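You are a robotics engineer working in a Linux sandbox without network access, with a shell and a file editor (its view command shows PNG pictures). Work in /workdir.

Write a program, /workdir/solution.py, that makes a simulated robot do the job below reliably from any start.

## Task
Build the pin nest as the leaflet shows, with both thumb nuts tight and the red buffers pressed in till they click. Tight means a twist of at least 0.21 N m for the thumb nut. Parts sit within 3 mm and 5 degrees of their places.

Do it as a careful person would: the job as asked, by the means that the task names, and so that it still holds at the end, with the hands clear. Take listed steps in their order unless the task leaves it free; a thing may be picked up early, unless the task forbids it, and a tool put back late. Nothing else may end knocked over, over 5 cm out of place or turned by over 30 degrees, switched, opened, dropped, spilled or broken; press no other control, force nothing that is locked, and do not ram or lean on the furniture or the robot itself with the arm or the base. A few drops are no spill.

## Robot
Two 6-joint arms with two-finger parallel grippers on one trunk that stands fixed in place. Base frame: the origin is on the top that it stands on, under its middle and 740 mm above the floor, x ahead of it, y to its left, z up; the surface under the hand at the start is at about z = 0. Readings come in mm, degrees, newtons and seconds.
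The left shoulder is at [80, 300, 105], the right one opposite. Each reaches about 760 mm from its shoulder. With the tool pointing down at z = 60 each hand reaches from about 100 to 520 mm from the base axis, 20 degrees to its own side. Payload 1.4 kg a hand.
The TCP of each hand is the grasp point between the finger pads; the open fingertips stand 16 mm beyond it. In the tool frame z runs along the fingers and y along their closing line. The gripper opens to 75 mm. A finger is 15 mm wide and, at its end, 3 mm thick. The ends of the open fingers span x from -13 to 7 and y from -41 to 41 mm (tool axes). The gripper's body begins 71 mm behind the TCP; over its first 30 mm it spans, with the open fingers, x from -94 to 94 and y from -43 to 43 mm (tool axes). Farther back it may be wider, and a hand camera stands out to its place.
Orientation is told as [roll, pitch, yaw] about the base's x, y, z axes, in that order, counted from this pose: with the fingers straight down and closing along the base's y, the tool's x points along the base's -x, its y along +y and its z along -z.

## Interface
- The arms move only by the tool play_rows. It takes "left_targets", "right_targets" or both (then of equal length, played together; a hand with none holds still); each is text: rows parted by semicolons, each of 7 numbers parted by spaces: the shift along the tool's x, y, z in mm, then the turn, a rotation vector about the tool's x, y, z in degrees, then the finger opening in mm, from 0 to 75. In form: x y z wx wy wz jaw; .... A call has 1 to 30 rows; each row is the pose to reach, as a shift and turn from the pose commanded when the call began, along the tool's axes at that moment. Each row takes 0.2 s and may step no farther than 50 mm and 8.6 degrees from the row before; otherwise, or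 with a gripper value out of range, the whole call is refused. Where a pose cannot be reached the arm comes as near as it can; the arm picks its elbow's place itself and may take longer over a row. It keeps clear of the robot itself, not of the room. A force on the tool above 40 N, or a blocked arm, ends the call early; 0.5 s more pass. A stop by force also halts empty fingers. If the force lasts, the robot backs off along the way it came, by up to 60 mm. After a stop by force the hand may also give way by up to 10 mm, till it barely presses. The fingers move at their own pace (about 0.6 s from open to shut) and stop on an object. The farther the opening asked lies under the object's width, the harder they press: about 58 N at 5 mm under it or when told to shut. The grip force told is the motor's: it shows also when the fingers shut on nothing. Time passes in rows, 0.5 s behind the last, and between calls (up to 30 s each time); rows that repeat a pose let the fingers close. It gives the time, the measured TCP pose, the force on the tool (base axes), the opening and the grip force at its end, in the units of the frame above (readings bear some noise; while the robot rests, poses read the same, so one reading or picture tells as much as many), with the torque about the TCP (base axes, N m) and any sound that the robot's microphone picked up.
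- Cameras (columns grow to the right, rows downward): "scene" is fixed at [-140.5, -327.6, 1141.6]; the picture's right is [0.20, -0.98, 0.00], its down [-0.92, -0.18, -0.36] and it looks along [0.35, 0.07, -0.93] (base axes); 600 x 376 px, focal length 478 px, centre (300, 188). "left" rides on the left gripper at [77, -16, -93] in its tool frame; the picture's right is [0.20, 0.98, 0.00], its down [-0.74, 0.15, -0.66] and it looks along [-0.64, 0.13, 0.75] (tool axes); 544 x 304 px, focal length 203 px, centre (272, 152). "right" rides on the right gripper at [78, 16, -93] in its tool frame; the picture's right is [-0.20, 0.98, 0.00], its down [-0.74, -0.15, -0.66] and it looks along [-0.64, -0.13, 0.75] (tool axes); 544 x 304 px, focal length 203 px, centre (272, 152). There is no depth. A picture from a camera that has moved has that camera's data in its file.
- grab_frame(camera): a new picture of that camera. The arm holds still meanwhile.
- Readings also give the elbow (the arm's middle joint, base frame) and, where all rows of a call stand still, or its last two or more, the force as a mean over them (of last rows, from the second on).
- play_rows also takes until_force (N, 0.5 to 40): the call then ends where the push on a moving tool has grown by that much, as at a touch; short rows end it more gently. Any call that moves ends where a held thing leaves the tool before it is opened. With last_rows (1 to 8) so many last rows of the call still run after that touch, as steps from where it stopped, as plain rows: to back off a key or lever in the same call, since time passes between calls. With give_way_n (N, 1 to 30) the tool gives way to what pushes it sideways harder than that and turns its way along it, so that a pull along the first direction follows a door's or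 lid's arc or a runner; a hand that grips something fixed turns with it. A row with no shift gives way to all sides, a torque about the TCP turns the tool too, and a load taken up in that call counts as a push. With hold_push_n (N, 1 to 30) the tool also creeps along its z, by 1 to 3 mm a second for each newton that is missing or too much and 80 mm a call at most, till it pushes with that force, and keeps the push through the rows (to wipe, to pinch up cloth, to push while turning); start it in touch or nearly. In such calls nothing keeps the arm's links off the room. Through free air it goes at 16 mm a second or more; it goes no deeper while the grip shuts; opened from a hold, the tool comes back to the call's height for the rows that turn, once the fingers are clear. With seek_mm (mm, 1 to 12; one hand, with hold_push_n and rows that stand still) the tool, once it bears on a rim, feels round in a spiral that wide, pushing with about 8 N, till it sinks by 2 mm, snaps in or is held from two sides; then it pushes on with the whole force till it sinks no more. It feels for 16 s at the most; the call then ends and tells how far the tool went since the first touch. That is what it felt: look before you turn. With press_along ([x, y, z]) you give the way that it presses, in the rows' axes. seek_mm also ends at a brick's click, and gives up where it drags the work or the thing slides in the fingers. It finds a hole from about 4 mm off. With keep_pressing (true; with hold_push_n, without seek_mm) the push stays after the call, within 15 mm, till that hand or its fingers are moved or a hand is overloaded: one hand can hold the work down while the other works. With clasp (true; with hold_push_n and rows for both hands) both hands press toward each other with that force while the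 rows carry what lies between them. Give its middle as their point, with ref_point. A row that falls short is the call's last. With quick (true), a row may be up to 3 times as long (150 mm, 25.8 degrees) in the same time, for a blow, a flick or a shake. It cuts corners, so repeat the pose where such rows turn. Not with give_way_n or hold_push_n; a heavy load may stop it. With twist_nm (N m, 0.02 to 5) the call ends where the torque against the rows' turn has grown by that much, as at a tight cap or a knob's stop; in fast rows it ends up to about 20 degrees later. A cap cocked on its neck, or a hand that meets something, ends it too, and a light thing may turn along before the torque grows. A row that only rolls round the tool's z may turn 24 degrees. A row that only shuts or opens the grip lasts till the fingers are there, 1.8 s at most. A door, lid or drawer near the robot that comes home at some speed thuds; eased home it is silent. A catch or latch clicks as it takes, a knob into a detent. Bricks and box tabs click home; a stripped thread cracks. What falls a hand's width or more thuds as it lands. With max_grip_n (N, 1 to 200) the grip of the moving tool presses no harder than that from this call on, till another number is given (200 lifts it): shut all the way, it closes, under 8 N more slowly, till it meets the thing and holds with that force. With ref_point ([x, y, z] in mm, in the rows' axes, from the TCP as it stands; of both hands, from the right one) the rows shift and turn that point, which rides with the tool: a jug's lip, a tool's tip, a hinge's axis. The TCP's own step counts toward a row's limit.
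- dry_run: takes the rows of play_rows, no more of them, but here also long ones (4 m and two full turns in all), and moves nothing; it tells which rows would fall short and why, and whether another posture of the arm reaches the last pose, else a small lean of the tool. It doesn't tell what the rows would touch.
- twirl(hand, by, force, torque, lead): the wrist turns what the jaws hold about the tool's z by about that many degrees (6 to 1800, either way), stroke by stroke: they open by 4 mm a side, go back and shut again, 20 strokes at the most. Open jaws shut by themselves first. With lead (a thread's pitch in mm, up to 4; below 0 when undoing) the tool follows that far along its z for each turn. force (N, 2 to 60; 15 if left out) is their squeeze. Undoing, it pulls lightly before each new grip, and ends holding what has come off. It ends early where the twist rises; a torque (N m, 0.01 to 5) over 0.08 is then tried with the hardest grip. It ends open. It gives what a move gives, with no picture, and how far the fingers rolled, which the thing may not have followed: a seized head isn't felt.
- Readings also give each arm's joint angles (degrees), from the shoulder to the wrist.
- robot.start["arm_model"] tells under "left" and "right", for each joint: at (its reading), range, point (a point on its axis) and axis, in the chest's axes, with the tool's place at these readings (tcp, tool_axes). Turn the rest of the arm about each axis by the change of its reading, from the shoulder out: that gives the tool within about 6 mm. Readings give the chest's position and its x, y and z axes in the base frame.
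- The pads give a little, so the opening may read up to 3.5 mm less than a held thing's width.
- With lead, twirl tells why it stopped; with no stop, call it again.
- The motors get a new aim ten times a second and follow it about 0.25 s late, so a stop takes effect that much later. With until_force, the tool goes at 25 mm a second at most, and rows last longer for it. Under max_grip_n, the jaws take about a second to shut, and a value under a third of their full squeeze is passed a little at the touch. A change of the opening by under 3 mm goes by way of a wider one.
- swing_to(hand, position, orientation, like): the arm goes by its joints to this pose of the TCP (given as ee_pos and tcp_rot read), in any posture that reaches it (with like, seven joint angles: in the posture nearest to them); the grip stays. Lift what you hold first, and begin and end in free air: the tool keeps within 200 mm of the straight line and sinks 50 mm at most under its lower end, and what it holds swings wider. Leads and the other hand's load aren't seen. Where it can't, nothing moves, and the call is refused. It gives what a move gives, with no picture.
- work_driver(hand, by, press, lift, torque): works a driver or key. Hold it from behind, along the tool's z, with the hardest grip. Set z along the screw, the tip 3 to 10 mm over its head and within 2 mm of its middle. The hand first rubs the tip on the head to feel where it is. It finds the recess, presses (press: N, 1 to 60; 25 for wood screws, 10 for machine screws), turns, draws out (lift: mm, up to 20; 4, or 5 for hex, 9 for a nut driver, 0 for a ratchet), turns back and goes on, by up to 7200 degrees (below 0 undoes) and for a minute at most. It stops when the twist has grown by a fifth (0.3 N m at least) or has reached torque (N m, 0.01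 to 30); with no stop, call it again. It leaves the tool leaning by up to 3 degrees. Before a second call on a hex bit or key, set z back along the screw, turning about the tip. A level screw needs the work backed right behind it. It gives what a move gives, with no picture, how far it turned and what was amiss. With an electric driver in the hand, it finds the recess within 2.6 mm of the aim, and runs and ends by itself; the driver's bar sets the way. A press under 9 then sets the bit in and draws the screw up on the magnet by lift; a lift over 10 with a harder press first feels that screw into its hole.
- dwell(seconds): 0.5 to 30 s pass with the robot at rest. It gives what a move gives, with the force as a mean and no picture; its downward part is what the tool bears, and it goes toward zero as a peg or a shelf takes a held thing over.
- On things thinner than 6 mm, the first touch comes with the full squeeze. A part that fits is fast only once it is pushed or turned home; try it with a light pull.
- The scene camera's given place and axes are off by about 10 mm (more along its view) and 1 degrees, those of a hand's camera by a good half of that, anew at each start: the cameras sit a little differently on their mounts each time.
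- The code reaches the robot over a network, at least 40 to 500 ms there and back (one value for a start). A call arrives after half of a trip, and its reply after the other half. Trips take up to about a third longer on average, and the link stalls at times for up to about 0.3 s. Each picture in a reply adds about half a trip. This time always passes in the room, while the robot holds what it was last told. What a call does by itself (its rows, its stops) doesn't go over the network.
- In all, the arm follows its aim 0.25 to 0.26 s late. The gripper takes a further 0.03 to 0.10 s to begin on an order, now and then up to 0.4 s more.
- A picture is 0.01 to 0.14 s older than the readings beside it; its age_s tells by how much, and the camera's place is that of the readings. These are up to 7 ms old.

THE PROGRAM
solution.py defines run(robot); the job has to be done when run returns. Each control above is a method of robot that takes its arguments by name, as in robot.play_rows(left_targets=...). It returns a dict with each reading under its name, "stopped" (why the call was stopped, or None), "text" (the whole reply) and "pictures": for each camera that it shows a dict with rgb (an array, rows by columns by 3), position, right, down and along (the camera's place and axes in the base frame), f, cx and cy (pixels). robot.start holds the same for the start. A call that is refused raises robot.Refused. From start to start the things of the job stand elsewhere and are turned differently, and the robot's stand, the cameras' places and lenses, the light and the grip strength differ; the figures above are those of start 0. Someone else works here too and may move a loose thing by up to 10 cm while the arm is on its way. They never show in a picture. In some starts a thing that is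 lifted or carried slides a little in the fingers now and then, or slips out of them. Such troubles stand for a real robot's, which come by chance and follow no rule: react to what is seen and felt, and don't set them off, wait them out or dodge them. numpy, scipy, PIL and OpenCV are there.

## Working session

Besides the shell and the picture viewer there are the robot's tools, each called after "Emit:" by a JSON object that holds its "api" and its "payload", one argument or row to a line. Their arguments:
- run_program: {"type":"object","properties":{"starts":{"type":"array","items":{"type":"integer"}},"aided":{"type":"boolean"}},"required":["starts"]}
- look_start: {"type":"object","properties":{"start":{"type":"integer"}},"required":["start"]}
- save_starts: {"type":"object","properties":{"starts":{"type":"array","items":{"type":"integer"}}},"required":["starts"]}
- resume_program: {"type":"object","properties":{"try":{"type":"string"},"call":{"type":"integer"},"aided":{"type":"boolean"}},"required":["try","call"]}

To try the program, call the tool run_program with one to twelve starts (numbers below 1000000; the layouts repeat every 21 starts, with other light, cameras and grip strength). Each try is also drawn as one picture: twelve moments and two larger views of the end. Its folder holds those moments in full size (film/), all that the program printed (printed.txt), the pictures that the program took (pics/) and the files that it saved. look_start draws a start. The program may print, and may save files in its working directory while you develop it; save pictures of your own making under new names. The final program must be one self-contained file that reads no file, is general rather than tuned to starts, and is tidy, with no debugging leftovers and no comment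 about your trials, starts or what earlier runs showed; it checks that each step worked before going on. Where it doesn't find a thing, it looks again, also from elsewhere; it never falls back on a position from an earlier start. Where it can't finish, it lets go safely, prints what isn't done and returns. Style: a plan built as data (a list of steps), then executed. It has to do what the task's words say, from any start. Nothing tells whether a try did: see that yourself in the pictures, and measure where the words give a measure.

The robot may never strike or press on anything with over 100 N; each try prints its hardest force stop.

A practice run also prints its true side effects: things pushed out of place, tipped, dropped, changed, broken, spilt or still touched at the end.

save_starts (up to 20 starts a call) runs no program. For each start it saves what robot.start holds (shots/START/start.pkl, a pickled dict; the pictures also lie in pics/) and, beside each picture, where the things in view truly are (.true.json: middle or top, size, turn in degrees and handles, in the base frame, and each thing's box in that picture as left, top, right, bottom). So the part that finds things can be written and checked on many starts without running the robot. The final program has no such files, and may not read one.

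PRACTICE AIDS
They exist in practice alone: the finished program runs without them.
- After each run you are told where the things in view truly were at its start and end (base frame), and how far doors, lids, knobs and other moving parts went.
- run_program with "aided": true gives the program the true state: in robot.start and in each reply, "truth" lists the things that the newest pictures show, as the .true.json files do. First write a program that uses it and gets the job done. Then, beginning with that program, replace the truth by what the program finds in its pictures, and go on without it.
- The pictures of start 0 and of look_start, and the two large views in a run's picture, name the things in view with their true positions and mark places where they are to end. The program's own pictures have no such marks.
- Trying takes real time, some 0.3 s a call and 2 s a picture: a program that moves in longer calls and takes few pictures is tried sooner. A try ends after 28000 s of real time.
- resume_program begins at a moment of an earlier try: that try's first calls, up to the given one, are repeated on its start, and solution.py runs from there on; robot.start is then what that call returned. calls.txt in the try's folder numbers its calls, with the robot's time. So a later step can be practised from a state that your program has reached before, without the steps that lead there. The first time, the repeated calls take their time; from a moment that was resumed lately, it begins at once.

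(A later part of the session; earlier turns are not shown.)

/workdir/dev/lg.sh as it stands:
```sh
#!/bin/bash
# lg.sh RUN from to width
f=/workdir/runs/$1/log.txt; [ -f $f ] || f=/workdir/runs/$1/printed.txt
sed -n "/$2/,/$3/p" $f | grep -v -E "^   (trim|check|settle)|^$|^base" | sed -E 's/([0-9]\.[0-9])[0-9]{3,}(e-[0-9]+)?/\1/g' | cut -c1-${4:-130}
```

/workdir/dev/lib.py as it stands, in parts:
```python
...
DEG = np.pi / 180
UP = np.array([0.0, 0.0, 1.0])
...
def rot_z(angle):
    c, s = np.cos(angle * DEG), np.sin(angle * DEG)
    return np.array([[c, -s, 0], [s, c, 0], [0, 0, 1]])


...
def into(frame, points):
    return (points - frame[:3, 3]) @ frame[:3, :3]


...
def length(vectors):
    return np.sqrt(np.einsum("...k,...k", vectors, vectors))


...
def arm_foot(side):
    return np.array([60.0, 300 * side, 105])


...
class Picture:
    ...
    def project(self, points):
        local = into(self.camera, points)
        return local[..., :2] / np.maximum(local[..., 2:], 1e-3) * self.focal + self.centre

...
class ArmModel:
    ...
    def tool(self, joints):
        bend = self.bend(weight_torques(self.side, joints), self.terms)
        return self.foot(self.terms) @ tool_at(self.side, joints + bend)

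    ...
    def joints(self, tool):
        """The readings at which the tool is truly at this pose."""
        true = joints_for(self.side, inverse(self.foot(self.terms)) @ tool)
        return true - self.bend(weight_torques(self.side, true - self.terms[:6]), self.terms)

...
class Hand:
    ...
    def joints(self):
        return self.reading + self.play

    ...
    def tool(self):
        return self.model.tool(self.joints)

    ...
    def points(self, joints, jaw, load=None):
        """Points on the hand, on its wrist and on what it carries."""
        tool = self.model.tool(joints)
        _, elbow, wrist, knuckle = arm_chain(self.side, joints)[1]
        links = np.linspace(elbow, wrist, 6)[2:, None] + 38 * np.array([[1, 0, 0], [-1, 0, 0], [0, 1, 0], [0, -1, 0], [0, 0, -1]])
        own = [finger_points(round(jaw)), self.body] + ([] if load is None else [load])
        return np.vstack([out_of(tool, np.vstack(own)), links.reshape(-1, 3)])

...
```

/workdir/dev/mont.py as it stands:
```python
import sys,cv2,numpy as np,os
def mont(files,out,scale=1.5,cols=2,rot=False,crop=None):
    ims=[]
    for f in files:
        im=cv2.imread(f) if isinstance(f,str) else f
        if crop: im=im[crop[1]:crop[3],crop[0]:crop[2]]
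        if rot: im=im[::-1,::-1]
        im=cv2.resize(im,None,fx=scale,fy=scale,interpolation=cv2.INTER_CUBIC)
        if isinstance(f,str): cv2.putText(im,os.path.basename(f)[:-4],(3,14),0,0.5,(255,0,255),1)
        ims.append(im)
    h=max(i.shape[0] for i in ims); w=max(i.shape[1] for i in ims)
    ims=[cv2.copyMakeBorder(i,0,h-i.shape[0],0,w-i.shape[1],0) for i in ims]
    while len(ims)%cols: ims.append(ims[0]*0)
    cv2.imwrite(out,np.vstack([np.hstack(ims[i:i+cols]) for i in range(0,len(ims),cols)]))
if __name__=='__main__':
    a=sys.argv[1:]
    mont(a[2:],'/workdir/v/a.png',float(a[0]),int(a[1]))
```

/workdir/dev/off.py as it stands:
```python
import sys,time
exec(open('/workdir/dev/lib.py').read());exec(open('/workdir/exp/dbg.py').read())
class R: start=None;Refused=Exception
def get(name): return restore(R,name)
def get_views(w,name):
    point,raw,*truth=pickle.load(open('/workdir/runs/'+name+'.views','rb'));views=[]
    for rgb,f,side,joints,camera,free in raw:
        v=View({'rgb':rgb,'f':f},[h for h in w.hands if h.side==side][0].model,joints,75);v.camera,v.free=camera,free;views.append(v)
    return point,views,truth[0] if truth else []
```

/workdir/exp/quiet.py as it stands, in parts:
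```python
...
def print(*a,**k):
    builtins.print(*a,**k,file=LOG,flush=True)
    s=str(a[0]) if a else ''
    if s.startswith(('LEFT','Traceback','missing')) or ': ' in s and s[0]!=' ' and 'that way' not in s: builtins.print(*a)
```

View /workdir/v/a.png

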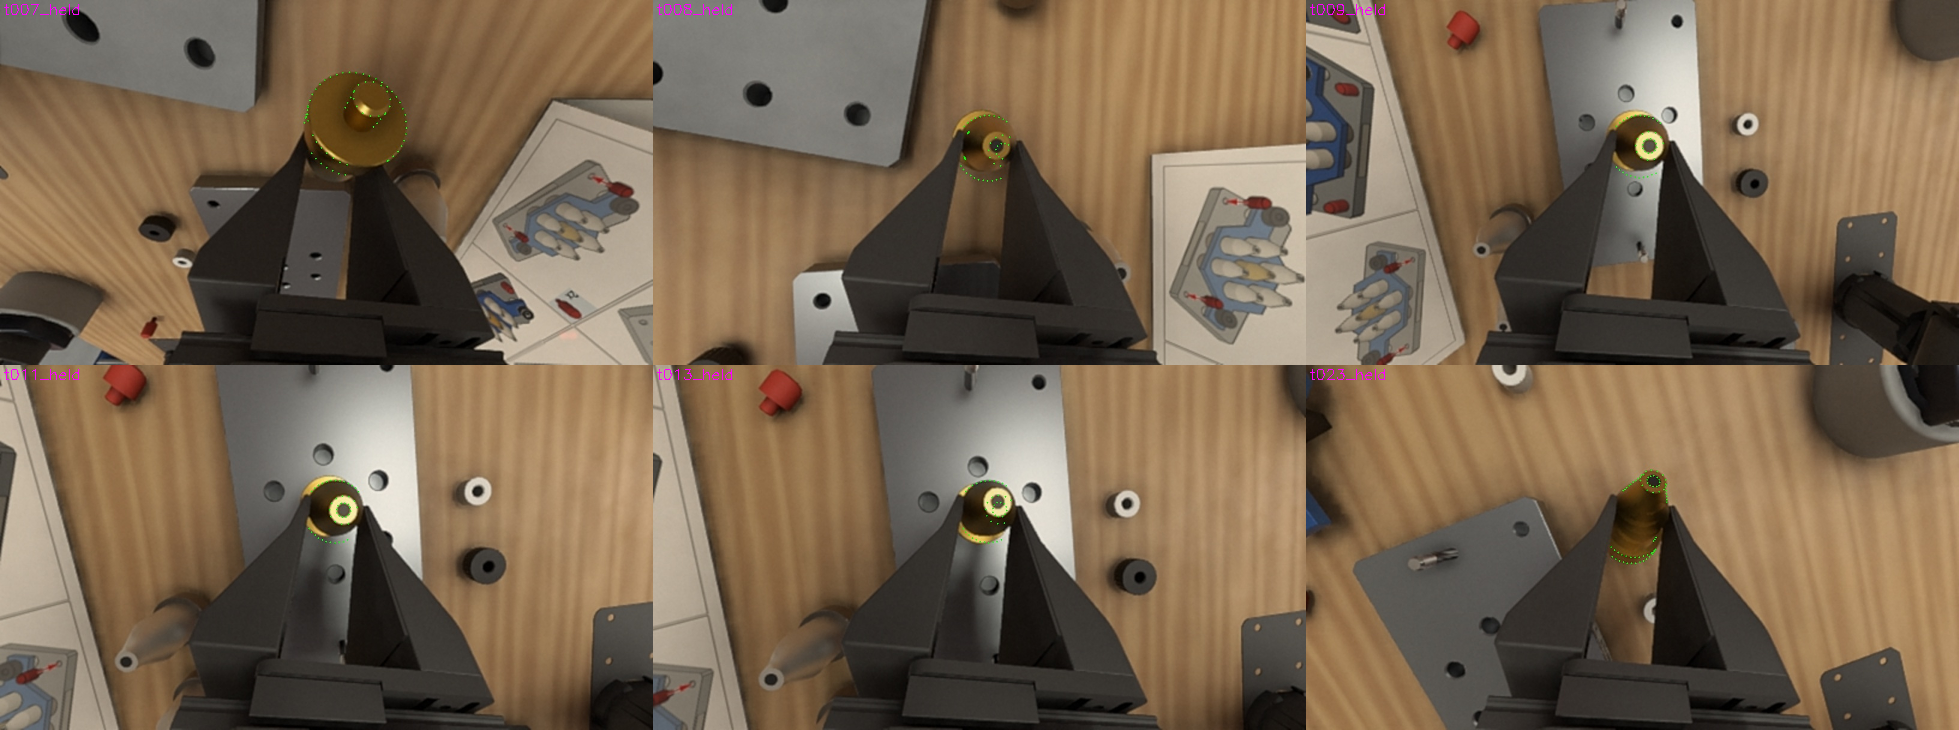

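```bash
cd /workdir; bash dev/lg.sh 041_start134 "== steel pin 6 in" "== sleeve 1" 170 | grep -v -E "#[0-9]+ (base|held)" | head -40; bash dev/lg.sh 041_start130 "== buffer 2 in" "LEFT" 170 | grep -v -E "#[0-9]+ (base|held)" | head -40;  bash dev/lg.sh 041_start136 "== buffer 1 in" "== buffer 2" 170 | grep -v -E "#[0-9]+ (base)" | head -60; cat > /tmp/q.py <<'E'
exec(open('/workdir/dev/off.py').read())
for n in ['041_start130/x0667','041_start134/x0219']:
    w=get(n+'.pkl');h=w.hand
    for nm,j in (('stance',h.model.joints(h.stance)),('now',h.joints)):
        P=h.points(j,h.jaw);r=length((P-arm_foot(h.side))[:,:2]);k=np.argsort(r+np.maximum(P[:,2]-160,0))[:4]
        print(nm,j,[(round(r[i]),round(P[i,2]),into(h.model.tool(j),P[i]).round().tolist()) for i in k])
E
python3 /tmp/q.py
```

```text
== steel pin 6 in its hole  t 363.9 call 212 real 501
   chose 228.6 left [122.19 363.09  35.84] lean 0.2 tilt -19.9 spin 0.1
   dry run 8 left hand would fall short: row 7 (row 7: the arm would meet the robot's body; short by 11.0 mm and 210.0 degrees; another posture of the arm reaches 
steel pin 6 in its hole: the left hand cannot get there that way
== steel pin 6 in its hole  t 363.9 call 213 real 507
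   chose 246.1 left [122.19 363.09  35.84] lean 0.2 tilt -19.9 spin 0.1
   dry run 9 left hand would fall short: row 7 (row 7: the arm would meet the robot's body; short by 12.0 mm and 214.0 degrees; no clear posture reaches the last p
   #75 part score 0.81 seen 1.00 moved [-0.41 -0.77  0.09  0.08  0.21  0.  ]
steel pin 6 in its hole: something is in the way to the steel pin
== steel pin 6 in its hole upset t 380.4 call 219 real 522
   searched [123.53 366.07  78.12] 1 missing {}
   truth brass pin [310.0, 200.0, 41.0] tilt 0 ours (array([301., 201.,  41.]), 0)
   truth steel pin [310.0, 242.0, 41.0] tilt 0 ours (array([301., 242.,  41.]), 0)
   truth steel pin [346.0, 179.0, 41.0] tilt 0 ours (array([336., 180.,  41.]), 0)
   truth steel pin [346.0, 221.0, 41.0] tilt 0 ours (array([337., 222.,  41.]), 0)
   truth steel pin [274.0, 179.0, 41.0] tilt 0 ours (array([265., 180.,  41.]), 0)
   truth steel pin [310.0, 159.0, 41.0] tilt 0 ours (array([300., 159.,  41.]), 0)
   truth sleeve [152.0, -141.0, 6.0] tilt 0 ours (array([ 141., -142.,    6.]), 0)
   truth sleeve [449.0, 175.0, 6.0] tilt 0 ours (array([439., 175.,   6.]), 0)
   truth nut [165.0, -27.0, 8.0] tilt 0 ours (array([155., -26.,   8.]), 0)
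   truth nut [263.0, -10.0, 8.0] tilt 0 ours (array([253., -10.,   8.]), 0)
   truth buffer [63.0, 167.0, 15.0] tilt 0 ours (array([ 52., 169.,  15.]), 0)
   truth buffer [201.0, 137.0, 15.0] tilt 0 ours (array([192., 138.,  15.]), 0)
   truth keeper [389.0, -63.0, 20.0] tilt 0 ours (array([378., -63.,  20.]), 0)
== steel pin 6 in its hole  t 386.5 call 225 real 528
   chose 296.2 left [121.9  362.27  35.94] lean 0.4 tilt -27.9 spin 0.3
   dry run 3 left hand would fall short: row 2, 3 (row 2: the arm would meet the robot's body; short by 6.0 mm and 14.0 degrees; no clear posture reaches the last 
steel pin 6 in its hole: the left hand cannot get there that way
== steel pin 6 in its hole  t 386.5 call 226 real 533
   chose 304.9 left [121.9  362.27  35.94] lean 0.4 tilt -36.0 spin 0.3
   dry run 2 left hand would fall short: row 2 (row 2: the arm would meet the robot's body; short by 31.0 mm and 0.0 degrees; no clear posture reaches the last pos
steel pin 6 in its hole: the left hand cannot get there that way
== steel pin 6 in its hole  t 386.5 call 227 real 538
   chose 327.5 left [121.9  362.27  35.94] lean 0.4 tilt -36.0 spin 0.2
   #76 part score 0.68 seen 1.00 moved [-1.93 -1.    0.44 -0.4   0.23  0.  ]
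   #77 part score 0.69 seen 1.00 moved [ 0.15 -0.3   1.35 -0.15  0.17  0.  ]
   off by [-0.43 -0.72 -0.49]
   width 34.4 53.1
   grip [-22.07   1.2   34.84] -38.4
   foot from entry [-0.66  7.92 63.32] [ 4.7  -8.26]
== buffer 2 in its hole  t 1257.4 call 662 real 2340
   chose 36.2 right [  91.18 -427.69   15.87] lean 0.0 tilt 1.9 spin 0.0
   #221 part score 0.79 seen 1.00 moved [ 0.97 -1.63 -0.28  0.04 -0.02  0.  ]
buffer 2 in its hole: something holds the right hand back
== buffer 2 in its hole upset t 1265.7 call 667 real 2348
   searched [  86.87 -418.82   73.69] 3 missing {}
   truth sleeve [310.0, -5.0, 24.0] tilt 180 ours (array([309.,  -5.,  24.]), 0)
== buffer 2 in its hole  t 1283.8 call 681 real 2367
   chose 60.5 right [  92.14 -429.34   15.59] lean 0.0 tilt -9.9 spin 0.0
   #222 part score 0.77 seen 1.00 moved [-2.09  1.94  0.   -0.06 -0.01 -0.01]
   #223 part score 0.70 seen 1.00 moved [ 0.9  -0.5  -0.04  0.01 -0.    0.01]
   off by [0.27 0.83 0.01]
   width 16.3 54.1
   grip [-5.42 -0.1  30.45] -10.7
   dry run 13 right hand would fall short: row 8, 9, 10, 11, 12, 13 (row 8: joint 6 at its end (1 is at the shoulder); short by 36.0 mm and 148.0 degrees; another p
buffer 2 in its hole: the right hand cannot get there that way
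== buffer 2 in its hole  t 1297.0 call 692 real 2397
   dry run 13 right hand would fall short: row 9, 10, 11, 12, 13 (row 9: joint 6 at its end (1 is at the shoulder); short by 40.0 mm and 150.0 degrees; another post
buffer 2 in its hole: the right hand cannot get there that way
== buffer 2 in its hole  t 1297.0 call 693 real 2416
   dry run 13 right hand would fall short: row 10, 11, 12, 13 (row 10: joint 4 at its end (1 is at the shoulder); short by 56.0 mm and 244.0 degrees; another postur
buffer 2 in its hole: the right hand cannot get there that way
== buffer 2 in its hole  t 1297.0 call 694 real 2431
   relay 0 36.5 [ 155.22 -574.52   30.92]
   #226 part score 0.76 seen 1.00 moved [-0.26  0.27  0.45 -0.01  0.01  0.  ]
   chose 48.1 right [ 154.4  -574.42   14.35] lean 0.0 tilt 3.2 spin -0.0
   #227 part score 0.80 seen 1.00 moved [ 0.61  0.41  0.41 -0.02  0.1   0.  ]
   #228 part score 0.75 seen 1.00 moved [ 0.77 -0.31  0.94  0.03  0.01 -0.01]
   off by [-0.62  0.44  0.39]
   width 16.3 54.0
   grip [-0.15 -1.01 31.38] -0.5
   foot from entry [-4.46  6.82 61.25] [ 0.73 -2.27]
   foot from entry [1.08 0.23 5.54] [-0.56  1.29]
   landed [-0.03 -0.42 -1.74]
   foot from entry [ 0.57 -0.96 -1.6 ] [0.2  1.78]
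   foot from entry [0.33 0.18 4.84] [-0.64  2.44]
   landed [-0.2  -0.76 -8.45]
   foot from entry [-0.62  1.16 -8.58] [0.74 2.42]
== buffer 2 clicked home  t 1387.2 call 732 real 2572
   HEARD snap
== buffer 1 in its hole  t 1607.6 call 972 real 3115
   chose 33.1 right [ 183.88 -286.96   14.82] lean 0.0 tilt -10.0 spin 0.0
   #311 part score 0.75 seen 1.00 moved [-1.74  0.56  0.26  0.04  0.07 -0.  ]
   #312 part score 0.76 seen 1.00 moved [ 0.67 -0.48  0.46  0.09  0.06  0.  ]
   off by [-0.9  -0.18  0.06]
   width 16.5 57.6
   #313 held score 0.92 seen 0.39 moved [-1.11  0.26 -0.13  1.13  1.85 -0.03]
   grip [-4.35  0.09 30.37] -9.5
   #314 held score 0.85 seen 0.41 moved [ 0.05  0.78 -1.44  0.32  0.16  0.02]
   foot from entry [-0.06  0.57 64.67] [-0.17 -0.6 ]
   #316 held score 0.80 seen 0.42 moved [-0.07 -0.3  -0.03 -0.94 -0.11  0.  ]
   foot from entry [0.95 0.61 5.08] [-0.12  0.84]
   landed [-1.47 -0.92  1.  ]
   #318 held score 0.84 seen 0.44 moved [ 0.15 -0.07  0.03 -0.35 -0.07  0.01]
   foot from entry [-1.59 -2.24  1.34] [2.15 3.55]
   #320 held score 0.59 seen 0.41 moved [-0.08 -1.06 -0.1  -2.22 -0.43 -0.03]
   foot from entry [-0.02 -1.69  6.17] [-0.38  2.37]
   landed [-2.03 -1.81 -1.59]
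   #322 held score 0.88 seen 0.43 moved [-0.14  1.23 -0.02  2.6   0.75 -0.07]
   foot from entry [-2.5  -1.59 -1.03] [2.91 1.61]
   #324 held score 0.80 seen 0.44 moved [-0.01 -0.03 -0.05  0.    0.03  0.  ]
   foot from entry [ 1.   -0.82  6.43] [-0.15  0.06]
   landed [-1.   -1.35 -0.86]
   #326 held score 0.83 seen 0.44 moved [ 0.05  0.04  0.05 -0.07 -0.05 -0.  ]
   foot from entry [-1.34 -1.82 -0.44] [2.1 2. ]
   #328 held score 0.82 seen 0.43 moved [-0.19 -0.26 -0.07 -0.29  0.11  0.02]
   foot from entry [1.74 0.93 5.91] [-0.18  0.18]
   landed [-1.68 -1.15 -0.54]
   #330 held score 0.83 seen 0.43 moved [0.12 0.07 0.06 0.02 0.04 0.  ]
   foot from entry [-1.67 -2.41  0.02] [2.4  2.58]
   #332 held score 0.85 seen 0.43 moved [ 0.03 -0.03  0.01 -0.06  0.01  0.  ]
   foot from entry [0.33 0.95 4.74] [ 0.04 -0.02]
   landed [-1.64  0.01 -0.74]
   #334 held score 0.80 seen 0.43 moved [-0.04  0.24 -0.04  0.38  0.11 -0.  ]
   foot from entry [-1.92 -1.02 -0.64] [2.29 1.62]
buffer 1 in its hole: the buffer does not find its place
== buffer 1 in its hole upset t 1677.0 call 1022 real 3269
   relay 0 36.8 [179.85 -24.08  32.2 ]
   #336 held score 0.92 seen 0.44 moved [ 0.2  -0.02 -0.35 -0.01 -0.17  0.  ]
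   #337 part score 0.74 seen 1.00 moved [-0.96 -0.88  0.43  0.02  0.08 -0.  ]
   searched [ 258.69 -194.44   58.49] 3 missing {}
== buffer 1 in its hole  t 1713.5 call 1045 real 3317
   chose 20.8 right [177.72 -27.79  14.33] lean 0.0 tilt -1.3 spin -0.0
   #338 part score 0.80 seen 1.00 moved [1.64 0.16 0.28 0.05 0.03 0.  ]
   #339 part score 0.73 seen 1.00 moved [-1.13  0.37 -0.11  0.07  0.04 -0.  ]
   off by [0.52 0.33 0.18]
   width 16.5 58.4
   #340 held score 0.75 seen 0.46 moved [-0.75 -0.3  -0.12  0.3   0.61 -0.01]
   grip [ 0.67 -0.28 30.45] 0.0
   #341 held score 0.75 seen 0.46 moved [ 0.18 -0.64 -0.64 -0.48 -0.38  0.  ]
   foot from entry [ 3.09 -2.19 67.39] [-1.09  0.55]
   #343 held score 0.85 seen 0.47 moved [-0.74  1.22 -0.01  2.81  1.86 -0.05]
   foot from entry [-0.81  2.12  2.99] [ 2.26 -2.63]
   HEARD snap call 1063
   landed [-1.84 -0.14 -9.89]
   #345 held score 0.77 seen 0.46 moved [ 0.56 -0.72 -0.04 -1.47 -1.11  0.12]
   foot from entry [-0.98 -0.35 -9.75] [3.56 0.19]
== buffer 1 clicked home  t 1737.8 call 1064 real 3358
   #348 seated score 0.89 seen 0.90 moved [-0.03 -0.01  0.26  0.59 -0.53  0.  ]
== buffer 2 in its hole  t 1741.1 call 1067 real 3366
stance [-87.08 -21.24 142.83  57.49  90.27  32.24] [(87, 158, [97.0, -4.0, -125.0]), (87, 138, [97.0, -4.0, -105.0]), (87, 116, [97.0, -4.0, -83.0]), (88, 158, [80.0, -4.0, -125.0])]
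now [-87.8  -23.2  134.89  69.99  90.71  31.81] [(82, 160, [97.0, -4.0, -83.0]), (82, 159, [80.0, -4.0, -83.0]), (87, 159, [62.0, -4.0, -83.0]), (93, 125, [7.0, -45.0, -50.0])]
stance [-67.5  -10.8  139.72  68.19  82.34  20.49] [(59, 155, [97.0, 4.0, -83.0]), (61, 149, [80.0, 4.0, -83.0]), (64, 31, [7.0, 28.0, 16.0]), (64, 35, [7.0, 28.0, 12.0])]
now [-65.6  -13.11 133.25  77.2   82.47  19.07] [(66, 65, [7.0, 27.0, 16.0]), (67, 69, [7.0, 28.0, 12.0]), (68, 65, [7.0, 25.0, 16.0]), (68, 73, [7.0, 29.0, 8.0])]
```

```bash
cd /workdir; cat > /tmp/q.py <<'E'
exec(open('/workdir/dev/off.py').read())
import glob
# draw reference circles round the own shoulder in survey views that show it
w=get('041_start130/d0681_search.pkl')
n=0
for name in sorted(glob.glob('/workdir/runs/041_start130/d*_sweep.views'))[-1:]:
    point,views,truth=get_views(w,name[len('/workdir/runs/'):-6])
    ims=[]
    for v in views:
        s=v.model.side;foot=arm_foot(s);d=rot_z(-s*v.joints[0])[:,0];c=foot+20*d
        u=v.project(c)
        if 20<u[0]<524 and -20<u[1]<300 and into(v.camera,c)[2]>0:
            im=cv2.resize(np.ascontiguousarray(v.rgb[...,::-1]),None,fx=2,fy=2,interpolation=cv2.INTER_CUBIC)
            for R,col in ((50,(0,255,0)),(70,(0,0,255))):
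                for a in range(0,360,6):
                    p=v.project(c+R*(np.cos(a*DEG)*d+np.sin(a*DEG)*UP));cv2.circle(im,tuple((p*2).astype(int).tolist()),1,col,-1)
            cv2.imwrite('/tmp/f%d.png'%n,im);n+=1;print(s,v.joints)
E
python3 /tmp/q.py; python3 dev/mont.py 0.9 2 /tmp/f0.png /tmp/f3.png /tmp/f5.png /tmp/f8.png
```

```text
-1 [-113.65  -12.52   97.55   76.04   66.38   90.21]
-1 [-73.99 -11.71  98.43  76.01  65.82  90.27]
-1 [-34.26 -12.05  97.79  76.11  65.99  90.21]
-1 [  5.58 -12.05  98.14  76.41  65.61  89.52]
-1 [ 40.99 -12.25  97.97  76.32  66.19  90.21][ WARN:0@0.037] global loadsave.cpp:275 findDecoder imread_('/tmp/f5.png'): can't open/read file: check file path/integrity
Traceback (most recent call last):
  File "/workdir/dev/mont.py", line 17, in <module>
    mont(a[2:],'/workdir/v/a.png',float(a[0]),int(a[1]))
    ~~~~^^^^^^^^^^^^^^^^^^^^^^^^^^^^^^^^^^^^^^^^^^^^^^^^
  File "/workdir/dev/mont.py", line 8, in mont
    im=cv2.resize(im,None,fx=scale,fy=scale,interpolation=cv2.INTER_CUBIC)
cv2.error: OpenCV(4.12.0) /io/opencv/modules/imgproc/src/resize.cpp:4208: error: (-215:Assertion failed) !ssize.empty() in function 'resize'
```

View /workdir/v/a.png

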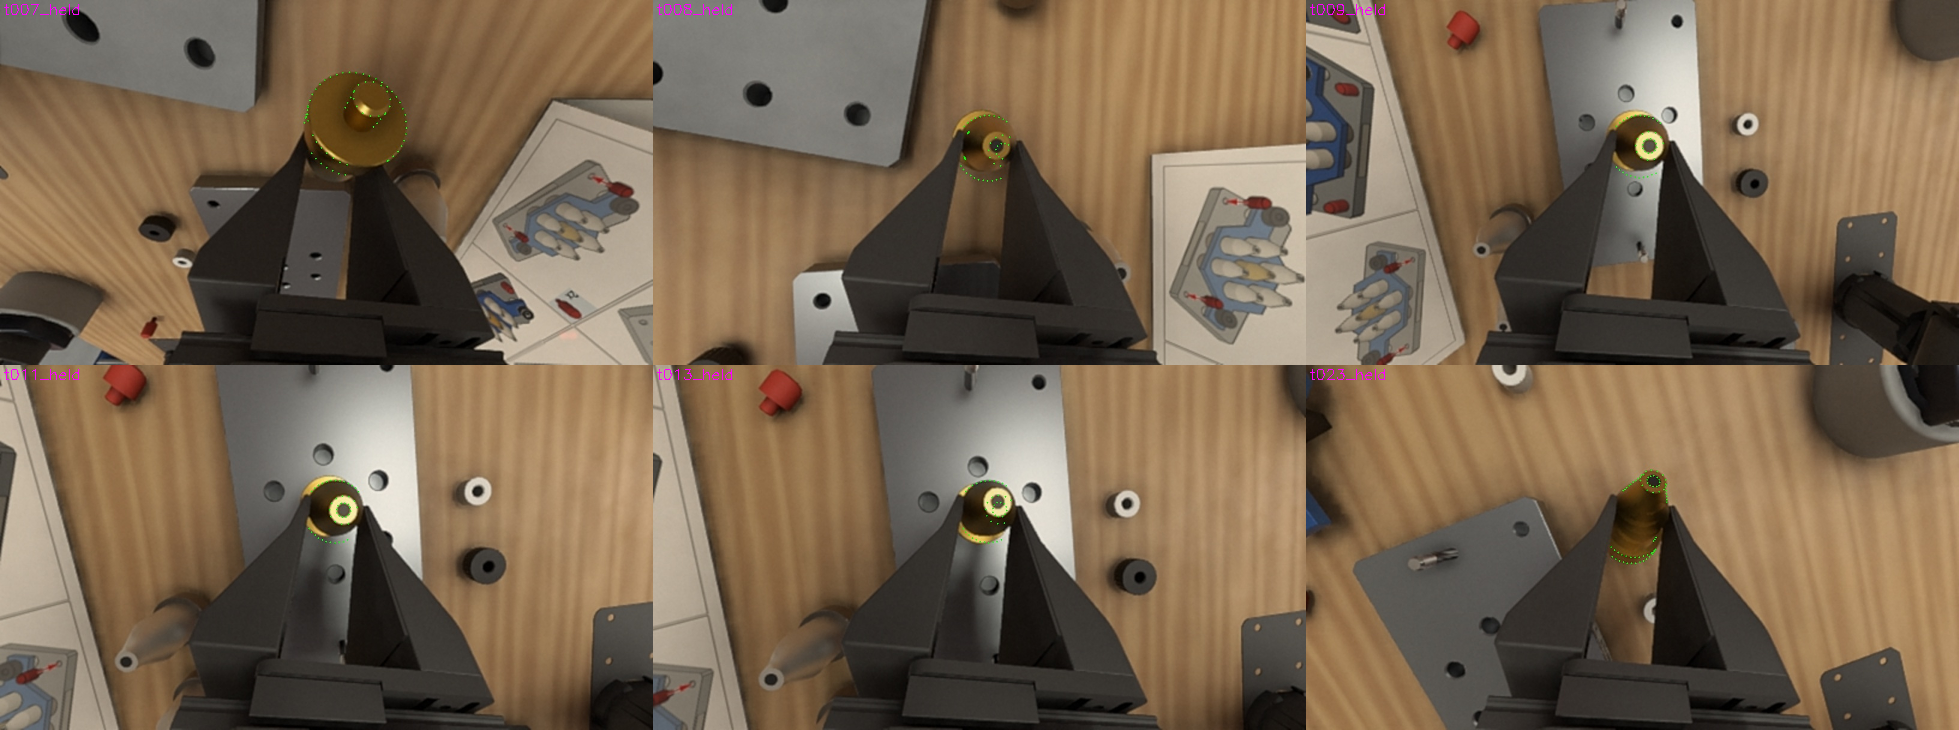

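```bash
cd /workdir; python3 dev/mont.py 0.8 2 /tmp/f1.png /tmp/f3.png
```

```text
(no output)
```

View /workdir/v/a.png

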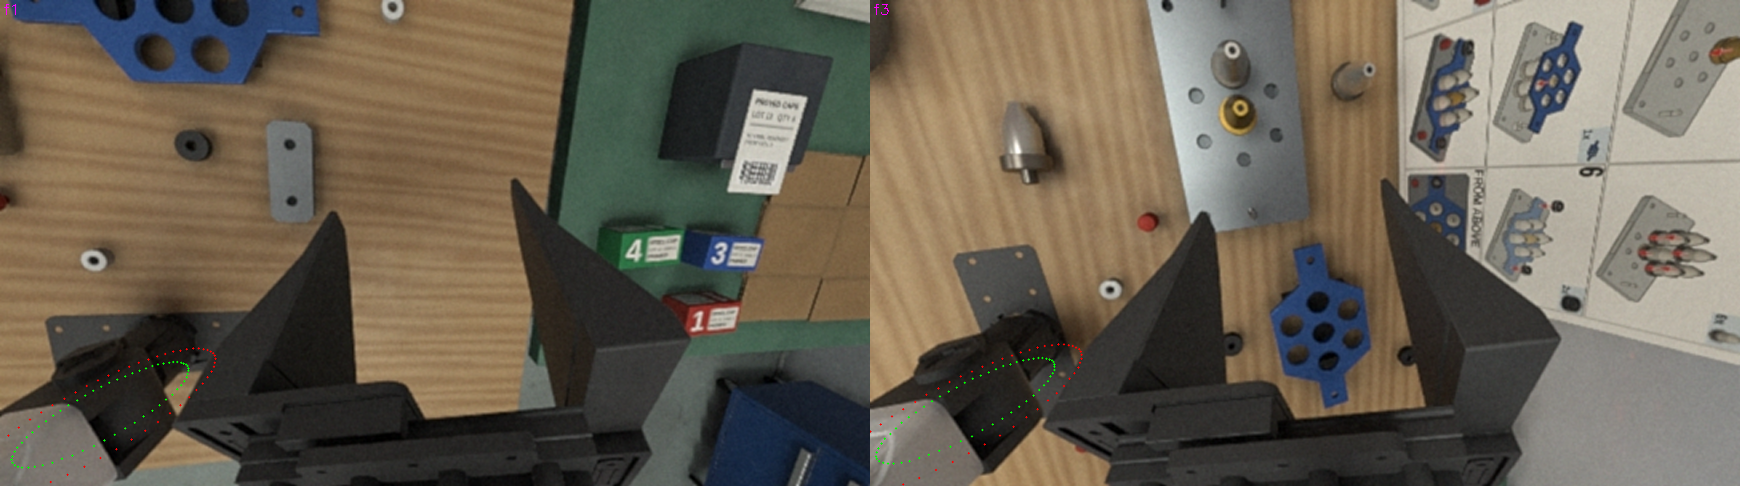

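```bash
cd /workdir; bash dev/lg.sh 041_start130 "== brass" "== steel pin 2" 120 | grep -E "==|chose|part|seated|held" | head -30; cd runs/041_start130; python3 ../../dev/mont.py 0.45 4 t010*.jpg t012*.jpg t013*.jpg t014*.jpg t015*.jpg t017*.jpg t022*.jpg t023*.jpg
```

```text
== brass pin in the middle hole  t 94.5 call 52 real 149
   chose 22.4 left [452.31  85.29  35.16] lean 0.1 tilt 20.0 spin 0.0
   #1 part score 0.72 seen 1.00 moved [ 1.5   2.84 -1.91  0.03  0.09  0.01]
   #2 part score 0.70 seen 1.00 moved [-1.06 -3.87 -0.21 -0.02  0.02 -0.08]
   #3 held score 0.71 seen 0.74 moved [-1.08  0.61 -0.67  0.44  2.62  0.29]
   #4 held score 0.80 seen 0.74 moved [-0.19 -0.41 -0.71  0.94  1.23  0.2 ]
   #6 held score 0.77 seen 0.75 moved [-0.51  0.52 -0.08  0.86  0.79  0.09]
   #8 held score 0.78 seen 0.74 moved [ 0.07 -0.44 -0.14 -0.41 -0.03  0.07]
   #11 seated score 0.81 seen 0.98 moved [-0.19 -0.49  0.57  0.04  0.49 -0.  ]
== steel pin 1 in its hole  t 164.2 call 81 real 212
   chose 16.7 right [ 174.41 -114.93   36.78] lean 0.2 tilt -1.3 spin 0.1
   #12 part score 0.69 seen 1.00 moved [ 0.5  -1.45  0.6  -0.09  0.16 -0.  ]
   #13 part score 0.64 seen 1.00 moved [-0.59  0.71  0.05  0.03  0.2   0.01]
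   #14 held score 0.63 seen 0.64 moved [-0.35  0.26 -0.08  0.27  0.48  0.01]
   #15 held score 0.79 seen 0.62 moved [ 0.58  0.52 -0.98 -0.36 -0.3  -0.01]
   #17 held score 0.68 seen 0.64 moved [-0.39  0.02 -0.04 -0.07  0.32 -0.  ]
   #19 held score 0.71 seen 0.55 moved [-0.23  0.26  0.08  0.22  0.19 -0.01]
   #22 seated score 0.66 seen 0.95 moved [-0.23  0.1   0.3  -0.14  0.85 -0.  ]
== steel pin 2 in its hole  t 203.3 call 103 real 259
```

View /workdir/v/a.png

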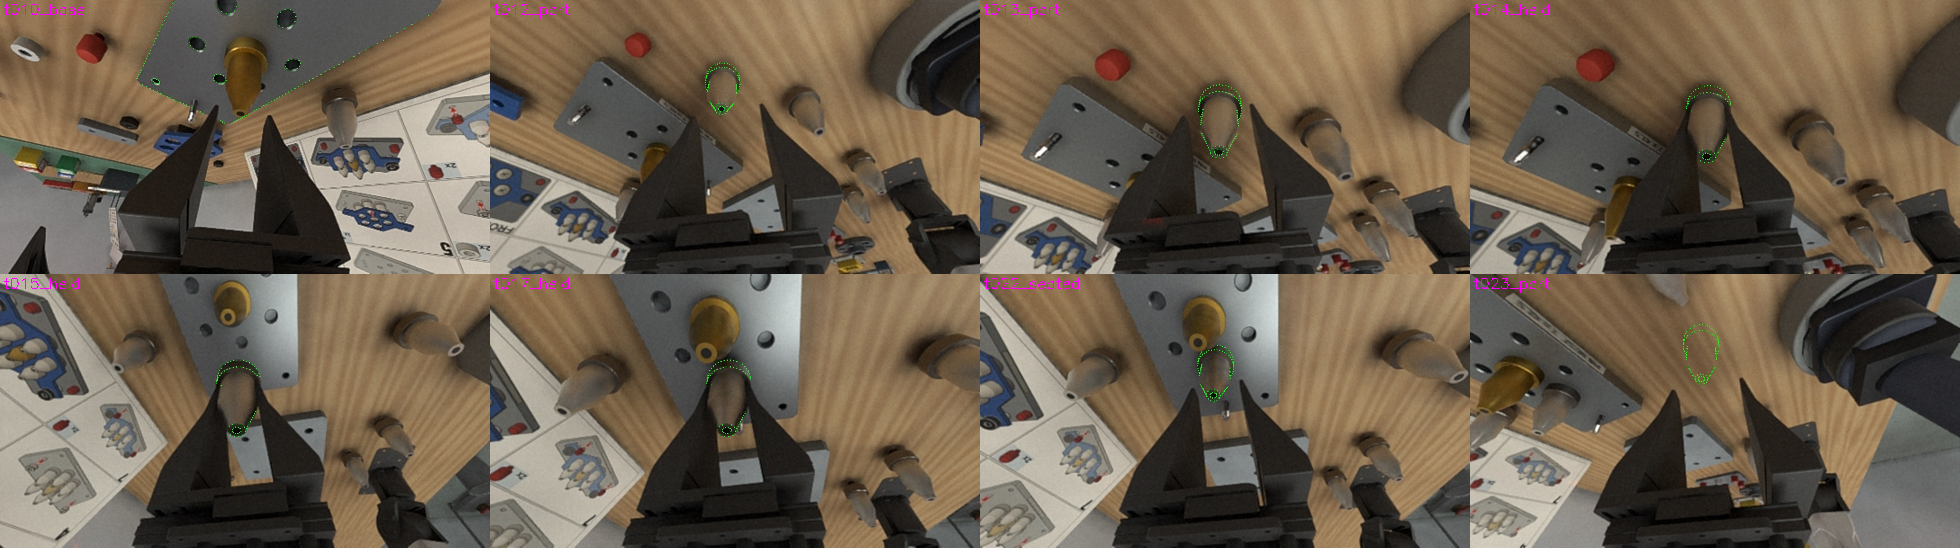

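```bash
cd /workdir; wc -l src/*; cat src/g_hand.py
```

```text
   186 src/a_geometry.py
   170 src/b_shapes.py
   170 src/c_vision.py
   124 src/d_calibration.py
   308 src/e_finding.py
   195 src/f_scene.py
   293 src/g_hand.py
   282 src/h_planning.py
   568 src/i_job.py
  2296 total


# ---------------------------------------------------------------- moving a hand

FRICTION_LAG = np.array([0.45, 0.95, 0.85, 0.68, 0.78, 0.85])
STIFFNESS = np.array([80, 80, 80, 10, 10, 10]) * DEG
LEAST_MOVE = np.array([0.1, 0.12, 0.12, 0.14, 0.14, 0.3])
WEIGHTS = {PIN: 3.1, KEEPER: 2.0, SLEEVE: 0.2, NUT: 0.2, BUFFER: 0.05}


@cache
def finger_points(jaw):
    points = []
    for z in (16, 12, 8, 4, 0, -6, -12, -20, -28, -38, -50, -62):
        far = np.interp(z, (-62, -38, 13, 16), (-58, -54, -8, -6))
        thickness = np.interp(z, (-52, -12, 16), (25, 7.5, 3))
        for x in np.linspace(far, 6.7, int((6.7 - far) / 6) + 2):
            outer = 3 + (thickness - 3) * np.interp(x, (far, far / 2), (0.4, 1))
            points += [(x, way * (jaw / 2 + y), z) for way in (-1, 1) for y in (0, outer)]
    return np.array(points)


def body_points(side):
    rails = itertools.product(np.linspace(-92, 6, 8), np.linspace(-48, 48, 8), [-69])
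    camera = itertools.product((62, 80, 97), -side * np.array([-4, 16, 36]), (-83, -105, -125))
    barrel = [ring_points((-44, 0, z), 46, 20)[:, :3] for z in (-100, -135, -170, -205)]
    return np.vstack([list(rails), list(camera), *barrel])


class Hand:
    """One arm. Poses given to it and told by it are true ones; it allows for friction and for the arm's errors."""

    def __init__(self, robot, name):
        self.robot, self.name, self.side = robot, name, SIDES[name]
        self.command = tool_reading(robot.start, name)
        self.model = ArmModel(self.side, inverse(self.command) @ camera_reading(robot.start["pictures"][name]))
        self.reply, self.reading, self.play = robot.start, joints_for(self.side, self.command), np.zeros(6)
        self.lags = np.array([-FRICTION_LAG, 0 * FRICTION_LAG, FRICTION_LAG])
        self.jaw, self.held, self.grip, self.heard = 75.0, None, None, ""
        self.source, self.stance, self.barred = None, self.command, []
        self.body = body_points(self.side)

    @property
    def joints(self):
        return self.reading + self.play

    @property
    def tool(self):
        return self.model.tool(self.joints)

    @property
    def opening(self):
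        return self.reply[self.name + "_gripper_width"]

    @property
    def gripping(self):
        return self.opening > 5

    @property
    def snapped(self):
        """Whether a catch was heard to take, and not to give again since."""
        return max(self.heard.rfind("snap"), self.heard.rfind("click")) > self.heard.rfind("pop")

    @property
    def twist(self):
        """The torque with which something resists a clockwise turn of the hand."""
        return self.reply[self.name + "_ft_torque"][2]

    def solved(self, tool, near, slack=2):
        """Joint angles for a pose, or the rough ones given if the arm is not in its usual posture."""
        joints = joints_for(self.side, tool)
        return joints if np.all(np.abs(joints - near) < slack) else near

    def note(self, reply):
        reading = self.solved(tool_reading(reply, self.name), np.delete(reply[self.name + "_joint angles"], 2))
        self.play = np.clip(self.play - (reading - self.reading), -BACKLASH, BACKLASH)
        self.reply, self.reading = reply, reading
        self.heard += reply["text"].partition("heard:")[2]

    def call(self, control, **arguments):
        try:
            self.note(getattr(self.robot, control)(**arguments))
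        except self.robot.Refused as refusal:
            raise Trouble(f"the robot refused a move: {refusal}") from refusal

    def rows(self, commands):
        steps = [step_between(pose(), inverse(self.command) @ command) for command in commands]
        return {self.name + "_targets": ";".join(" ".join(f"{value:.3f}" for value in (*step, self.jaw)) for step in steps)}

    def may_follow(self, waypoints, goal):
        """Whether the robot, which keeps clear of itself, would let the hand get to the end of a way and on to a goal."""
        path = [joints for start, end in zip([self.joints, *waypoints], waypoints)
                for joints in np.linspace(start, end, int(np.abs(end - start).max() / 18) + 2)[1:]]
        path = [*path[::-(len(path) // 29 + 1)][::-1], goal]
        try:
            text = self.robot.dry_run(**self.rows([tool_at(self.side, joints) for joints in path]))["text"]
        except self.robot.Refused:
            return True
        short = [int(row) for row in re.findall(r"\d+", text.partition("fall short:")[2].partition("(")[0])]
        print("   dry run", len(path), text[:150]) if short else None  #D
        return max(short, default=-1) < len(path) - 1

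    def give_up_stance(self, text):
        """The trouble of a stance that has proved to be blocked; it is not tried again."""
        self.barred.append(self.stance)
        self.take_over()
        return Trouble(text)

    def send(self, commands, **options):
        """Play commanded poses as rows."""
        for first in range(0, len(commands), 30):
            batch = commands[first:first + 30]
            self.call("play_rows", **self.rows(batch), **options)
            self.command, stopped = batch[-1], self.reply["stopped"]
            if stopped:
                self.take_over()
                raise Stopped(stopped)
            if self.held is not None and not self.gripping:
                raise Trouble(f"the {self.held.kind} has left the fingers")

    def take_over(self):
        """After a move that the robot has ended by itself, command the present pose so that the command is known again."""
        self.command = tool_reading(self.reply, self.name)
        angles = Rotation.from_matrix(self.command[:3, :3] @ FINGERS_DOWN).as_euler("xyz", degrees=True)
        self.call("swing_to", hand=self.name, position=self.command[:3, 3].tolist(), orientation=angles.tolist(),
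                  like=list(self.reply[self.name + "_joint angles"]))

    def between(self, start, end, pace):
        """Joint angles from start to end, no more than `pace` mm a row apart."""
        whole = step_between(tool_at(self.side, start), tool_at(self.side, end))
        for count in itertools.count(max(int(length(whole[:3]) / pace), 1)):
            path = np.linspace(start, end, count + 1)
            tools = [tool_at(self.side, joints) for joints in path]
            steps = np.array([step_between(a, b) for a, b in zip(tools, tools[1:])])
            if length(steps[:, :3]).max() <= pace and length(steps[:, 3:]).max() <= min(pace / 2, 7.5):
                return list(path[1:])

    def slopes(self, joints, point):
        """How a point of the hand moves, in mm for a degree of each joint."""
        places = [out_of(self.model.tool(joints + 0.1 * row), point) for row in np.eye(7, 6, -1)]
        return (np.array(places[1:]) - places[0]).T / 0.1

    def strain(self, joints, point, force):
        """How far the joints must be told beyond where they are to push with a force at a point of the hand."""
        return force @ self.slopes(joints, point) / DEG / 1000 / STIFFNESS

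    def aim(self, joints, way):
        """The command that brings the joints to these angles when they come the given way, with their load."""
        edges = np.where(np.abs(way) > LEAST_MOVE, np.sign(way), 0).astype(int) + 1
        aim = joints - self.play * (edges == 1) + self.lags[edges, range(6)]
        if self.held is not None:
            shape = self.held.shape
            aim += self.strain(joints, out_of(self.grip, shape.height / 2 * UP), WEIGHTS[shape] * UP)
        return aim

    def run(self, aims, pace=42, rest=2):
        """Command the joint angles one after the other, and the last for some more rows."""
        path = [self.solved(self.command, self.reading, 45)]
        for aim in aims:
            path += self.between(path[-1], aim, pace)
        self.send([tool_at(self.side, joints) for joints in path[1:] + path[-1:] * rest])

    def follow(self, waypoints, pace=42, rest=2, pause=0):
        """Go through the given joint angles, leading each joint by its friction."""
        aims = [self.aim(end, end - start) for start, end in zip([self.joints, *waypoints], waypoints)]
        self.run([aim for aim in aims[:-1] for _ in range(1 + pause)] + aims[-1:], pace, rest)
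        if rest and length(step_between(self.tool, self.model.tool(waypoints[-1]))[:3]) > 30:
            raise self.give_up_stance(f"something holds the {self.name} hand back")

    def shift(self, step):
        """Turn the joints a little in free air, and learn from it how far each one trails."""
        start, told = self.joints, np.abs(step) > LEAST_MOVE
        self.run([self.aim(start + step, step)], 10)
        short = (start + step - self.joints).clip(-0.8, 0.8) * told
        back, forth = self.lags[[0, 2]] + np.where([step < 0, step > 0], 0.65, 0.3) * short
        friction = ((forth - back) / 2).clip(FRICTION_LAG / 2, FRICTION_LAG + 0.6)
        self.lags = ((back + forth) / 2).clip(-1.8, 1.8) + np.outer([-1, 0, 1], friction)

    def line_to(self, goal, spacing=12):
        """Joint angles along a straight line of the tool."""
        start, step = self.tool, step_between(self.tool, goal)
        count = int(max(length(step[:3]) / spacing, length(step[3:]) / 4)) + 1
        path = [self.model.joints(nudged(start, step * k / count)) for k in range(1, count + 1)]
        if min(map(joint_room, path)) < -3:
            raise Trouble(f"the {self.name} hand cannot go there in a straight line")
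        return list(np.clip(path, JOINT_MIN + 1, JOINT_MAX - 1))

    def slide(self, goal, pace=20):
        self.follow(self.line_to(goal), pace)

    def rise(self, height):
        """Go straight up by this much, or as far as the arm reaches."""
        goals = [raised(self.tool, share * height) for share in (1, 0.7, 0.4, 0.2)]
        goal = next((goal for goal in goals if joint_room(self.model.joints(goal)) > -1), None)
        self.follow([self.joints - [0, height / 7, 0, 0, 0, 0]] if goal is None else self.line_to(goal), 20)

    def settle(self, goal, point, tolerance=1.5, tries=3):
        """Work the joints out of their friction till a point of the hand is where it should be."""
        wanted = self.model.joints(goal)
        for _ in range(tries):
            print("   settle", out_of(goal, point) - out_of(self.tool, point), wanted - self.joints)  #D
            if length(out_of(goal, point) - out_of(self.tool, point)) < tolerance:
                break
            self.shift(wanted - self.joints)

    def landing(self, point, target):
        """The turns of the shoulder's pitch and of the wrist that take a point of the hand to a target."""
        step = np.zeros(6)
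        step[[1, 3, 4]] = np.linalg.solve(self.slopes(self.joints, point)[:, [1, 3, 4]], target - out_of(self.tool, point))
        return step

    def trim(self, point, target, tries=4):
        """Turn the wrist till the shoulder alone would set a point of the hand down on the target."""
        for _ in range(tries):
            step = self.landing(point, target) * [0, 0, 0, 1, 1, 0]
            print("   trim", step[3:5], self.lags[[0, 2], 3:5].T.ravel())  #D
            if np.abs(step).max() < 0.17:
                break
            self.shift(step)

    def land(self, point, target, wobble=()):
        """Lower a point of the hand to a target by the shoulder alone; a wobble of the wrist eases it into a hole."""
        step = self.landing(point, target) * [0, 1, 0, 0, 0, 0]
        aim = self.aim(self.joints + step, step)
        circle = [aim + [0, 0, 0, *(size * rot_z(60 * k)[:2, 0]), 0] for k, size in enumerate(wobble)]
        self.run([*self.between(self.solved(self.command, self.reading, 45), aim, 5), aim, *circle, aim], rest=1)

    def reach_down(self, point, target):
        """Bring a point of the hand, which is a little over a target in free air, right onto it."""
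        self.trim(point, target, 2)
        self.land(point, target)
        for _ in range(3):
            step = self.landing(point, target)
            if length(out_of(self.tool, point) - target) > 2:
                self.shift(step)

    def press(self, goal, point, force, pace=8):
        """Go down to a pose in a straight line, then bear down at a point of the hand without bending the wrist."""
        path = self.line_to(goal, 6)
        aims = [self.aim(end, path[-1] - self.joints) for end in path]
        self.run([*aims, aims[-1] + self.strain(path[-1], point, -force * UP)], pace)

    def yaw_about(self, centre):
        """The tool's yaw, counted from the direction in which a point lies from the arm."""
        return (yaw_of(self.tool) - heading(centre - arm_foot(self.side)) + 180) % 360 - 180

    def spin(self, tool, centre, yaw, pace, jaw, **options):
        """Set the jaws, then turn a tool pose about the upright line through a point, from the present yaw to this one."""
        trailing = step_between(tool_reading(self.reply, self.name), self.command)[5]
        start, ahead = self.yaw_about(centre) + trailing, heading(centre - arm_foot(self.side)) - yaw_of(tool)
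        turns = ahead + np.linspace(start, yaw, int(abs(yaw - start) / pace) + 2)[1:]
        path = [self.model.joints(pose(centre, rot_z(turn)) @ pose(-centre) @ tool) for turn in turns]
        if min(map(joint_room, path)) < 0:
            raise Trouble(f"the {self.name} hand cannot turn so far")
        aims = [tool_at(self.side, self.aim(end, end - before)) for before, end in zip([self.joints, *path], path)]
        first = [self.command] * (jaw != self.jaw)
        self.jaw = jaw
        self.send([*first, *aims, aims[-1]], quick=True, **options)

    def set_jaw(self, opening, **options):
        self.jaw = opening
        self.send([self.command], **options)

    def wait(self, seconds):
        self.run([], rest=round(seconds / 0.2))

    def points(self, joints, jaw, load=None):
        """Points on the hand, on its wrist and on what it carries."""
        tool = self.model.tool(joints)
        _, elbow, wrist, knuckle = arm_chain(self.side, joints)[1]
        links = np.linspace(elbow, wrist, 6)[2:, None] + 38 * np.array([[1, 0, 0], [-1, 0, 0], [0, 1, 0], [0, -1, 0], [0, 0, -1]])
        own = [finger_points(round(jaw)), self.body] + ([] if load is None else [load])
        return np.vstack([out_of(tool, np.vstack(own)), links.reshape(-1, 3)])

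    def load(self):
        return None if self.held is None else out_of(self.grip, self.held.shape.skin)

    def grab(self):
        reply = self.robot.grab_frame(camera=self.name)
        frame = reply["pictures"][self.name]
        self.heard += reply["text"].partition("heard:")[2]
        self.reading = self.solved(camera_reading(frame) @ inverse(self.model.told_mount), self.reading, 20)
        return frame, self.joints, self.opening

    def look(self):
        frame, joints, jaw = self.grab()
        return View(frame, self.model, joints, jaw)


SURVEY = ([(swing, -12, 98, 76, 66, 90) for swing in (-105, -65, -25, 15, 50)]
          + [(swing, 0, 92, 82, 90, 0) for swing in (55, 0, -55)]
          + [(swing, -5, 90, 81, 115, -90) for swing in (-60, -20, 20, 60)])
PARKED = np.array([-60.0, -12, 98, 76, 90, 0])
```

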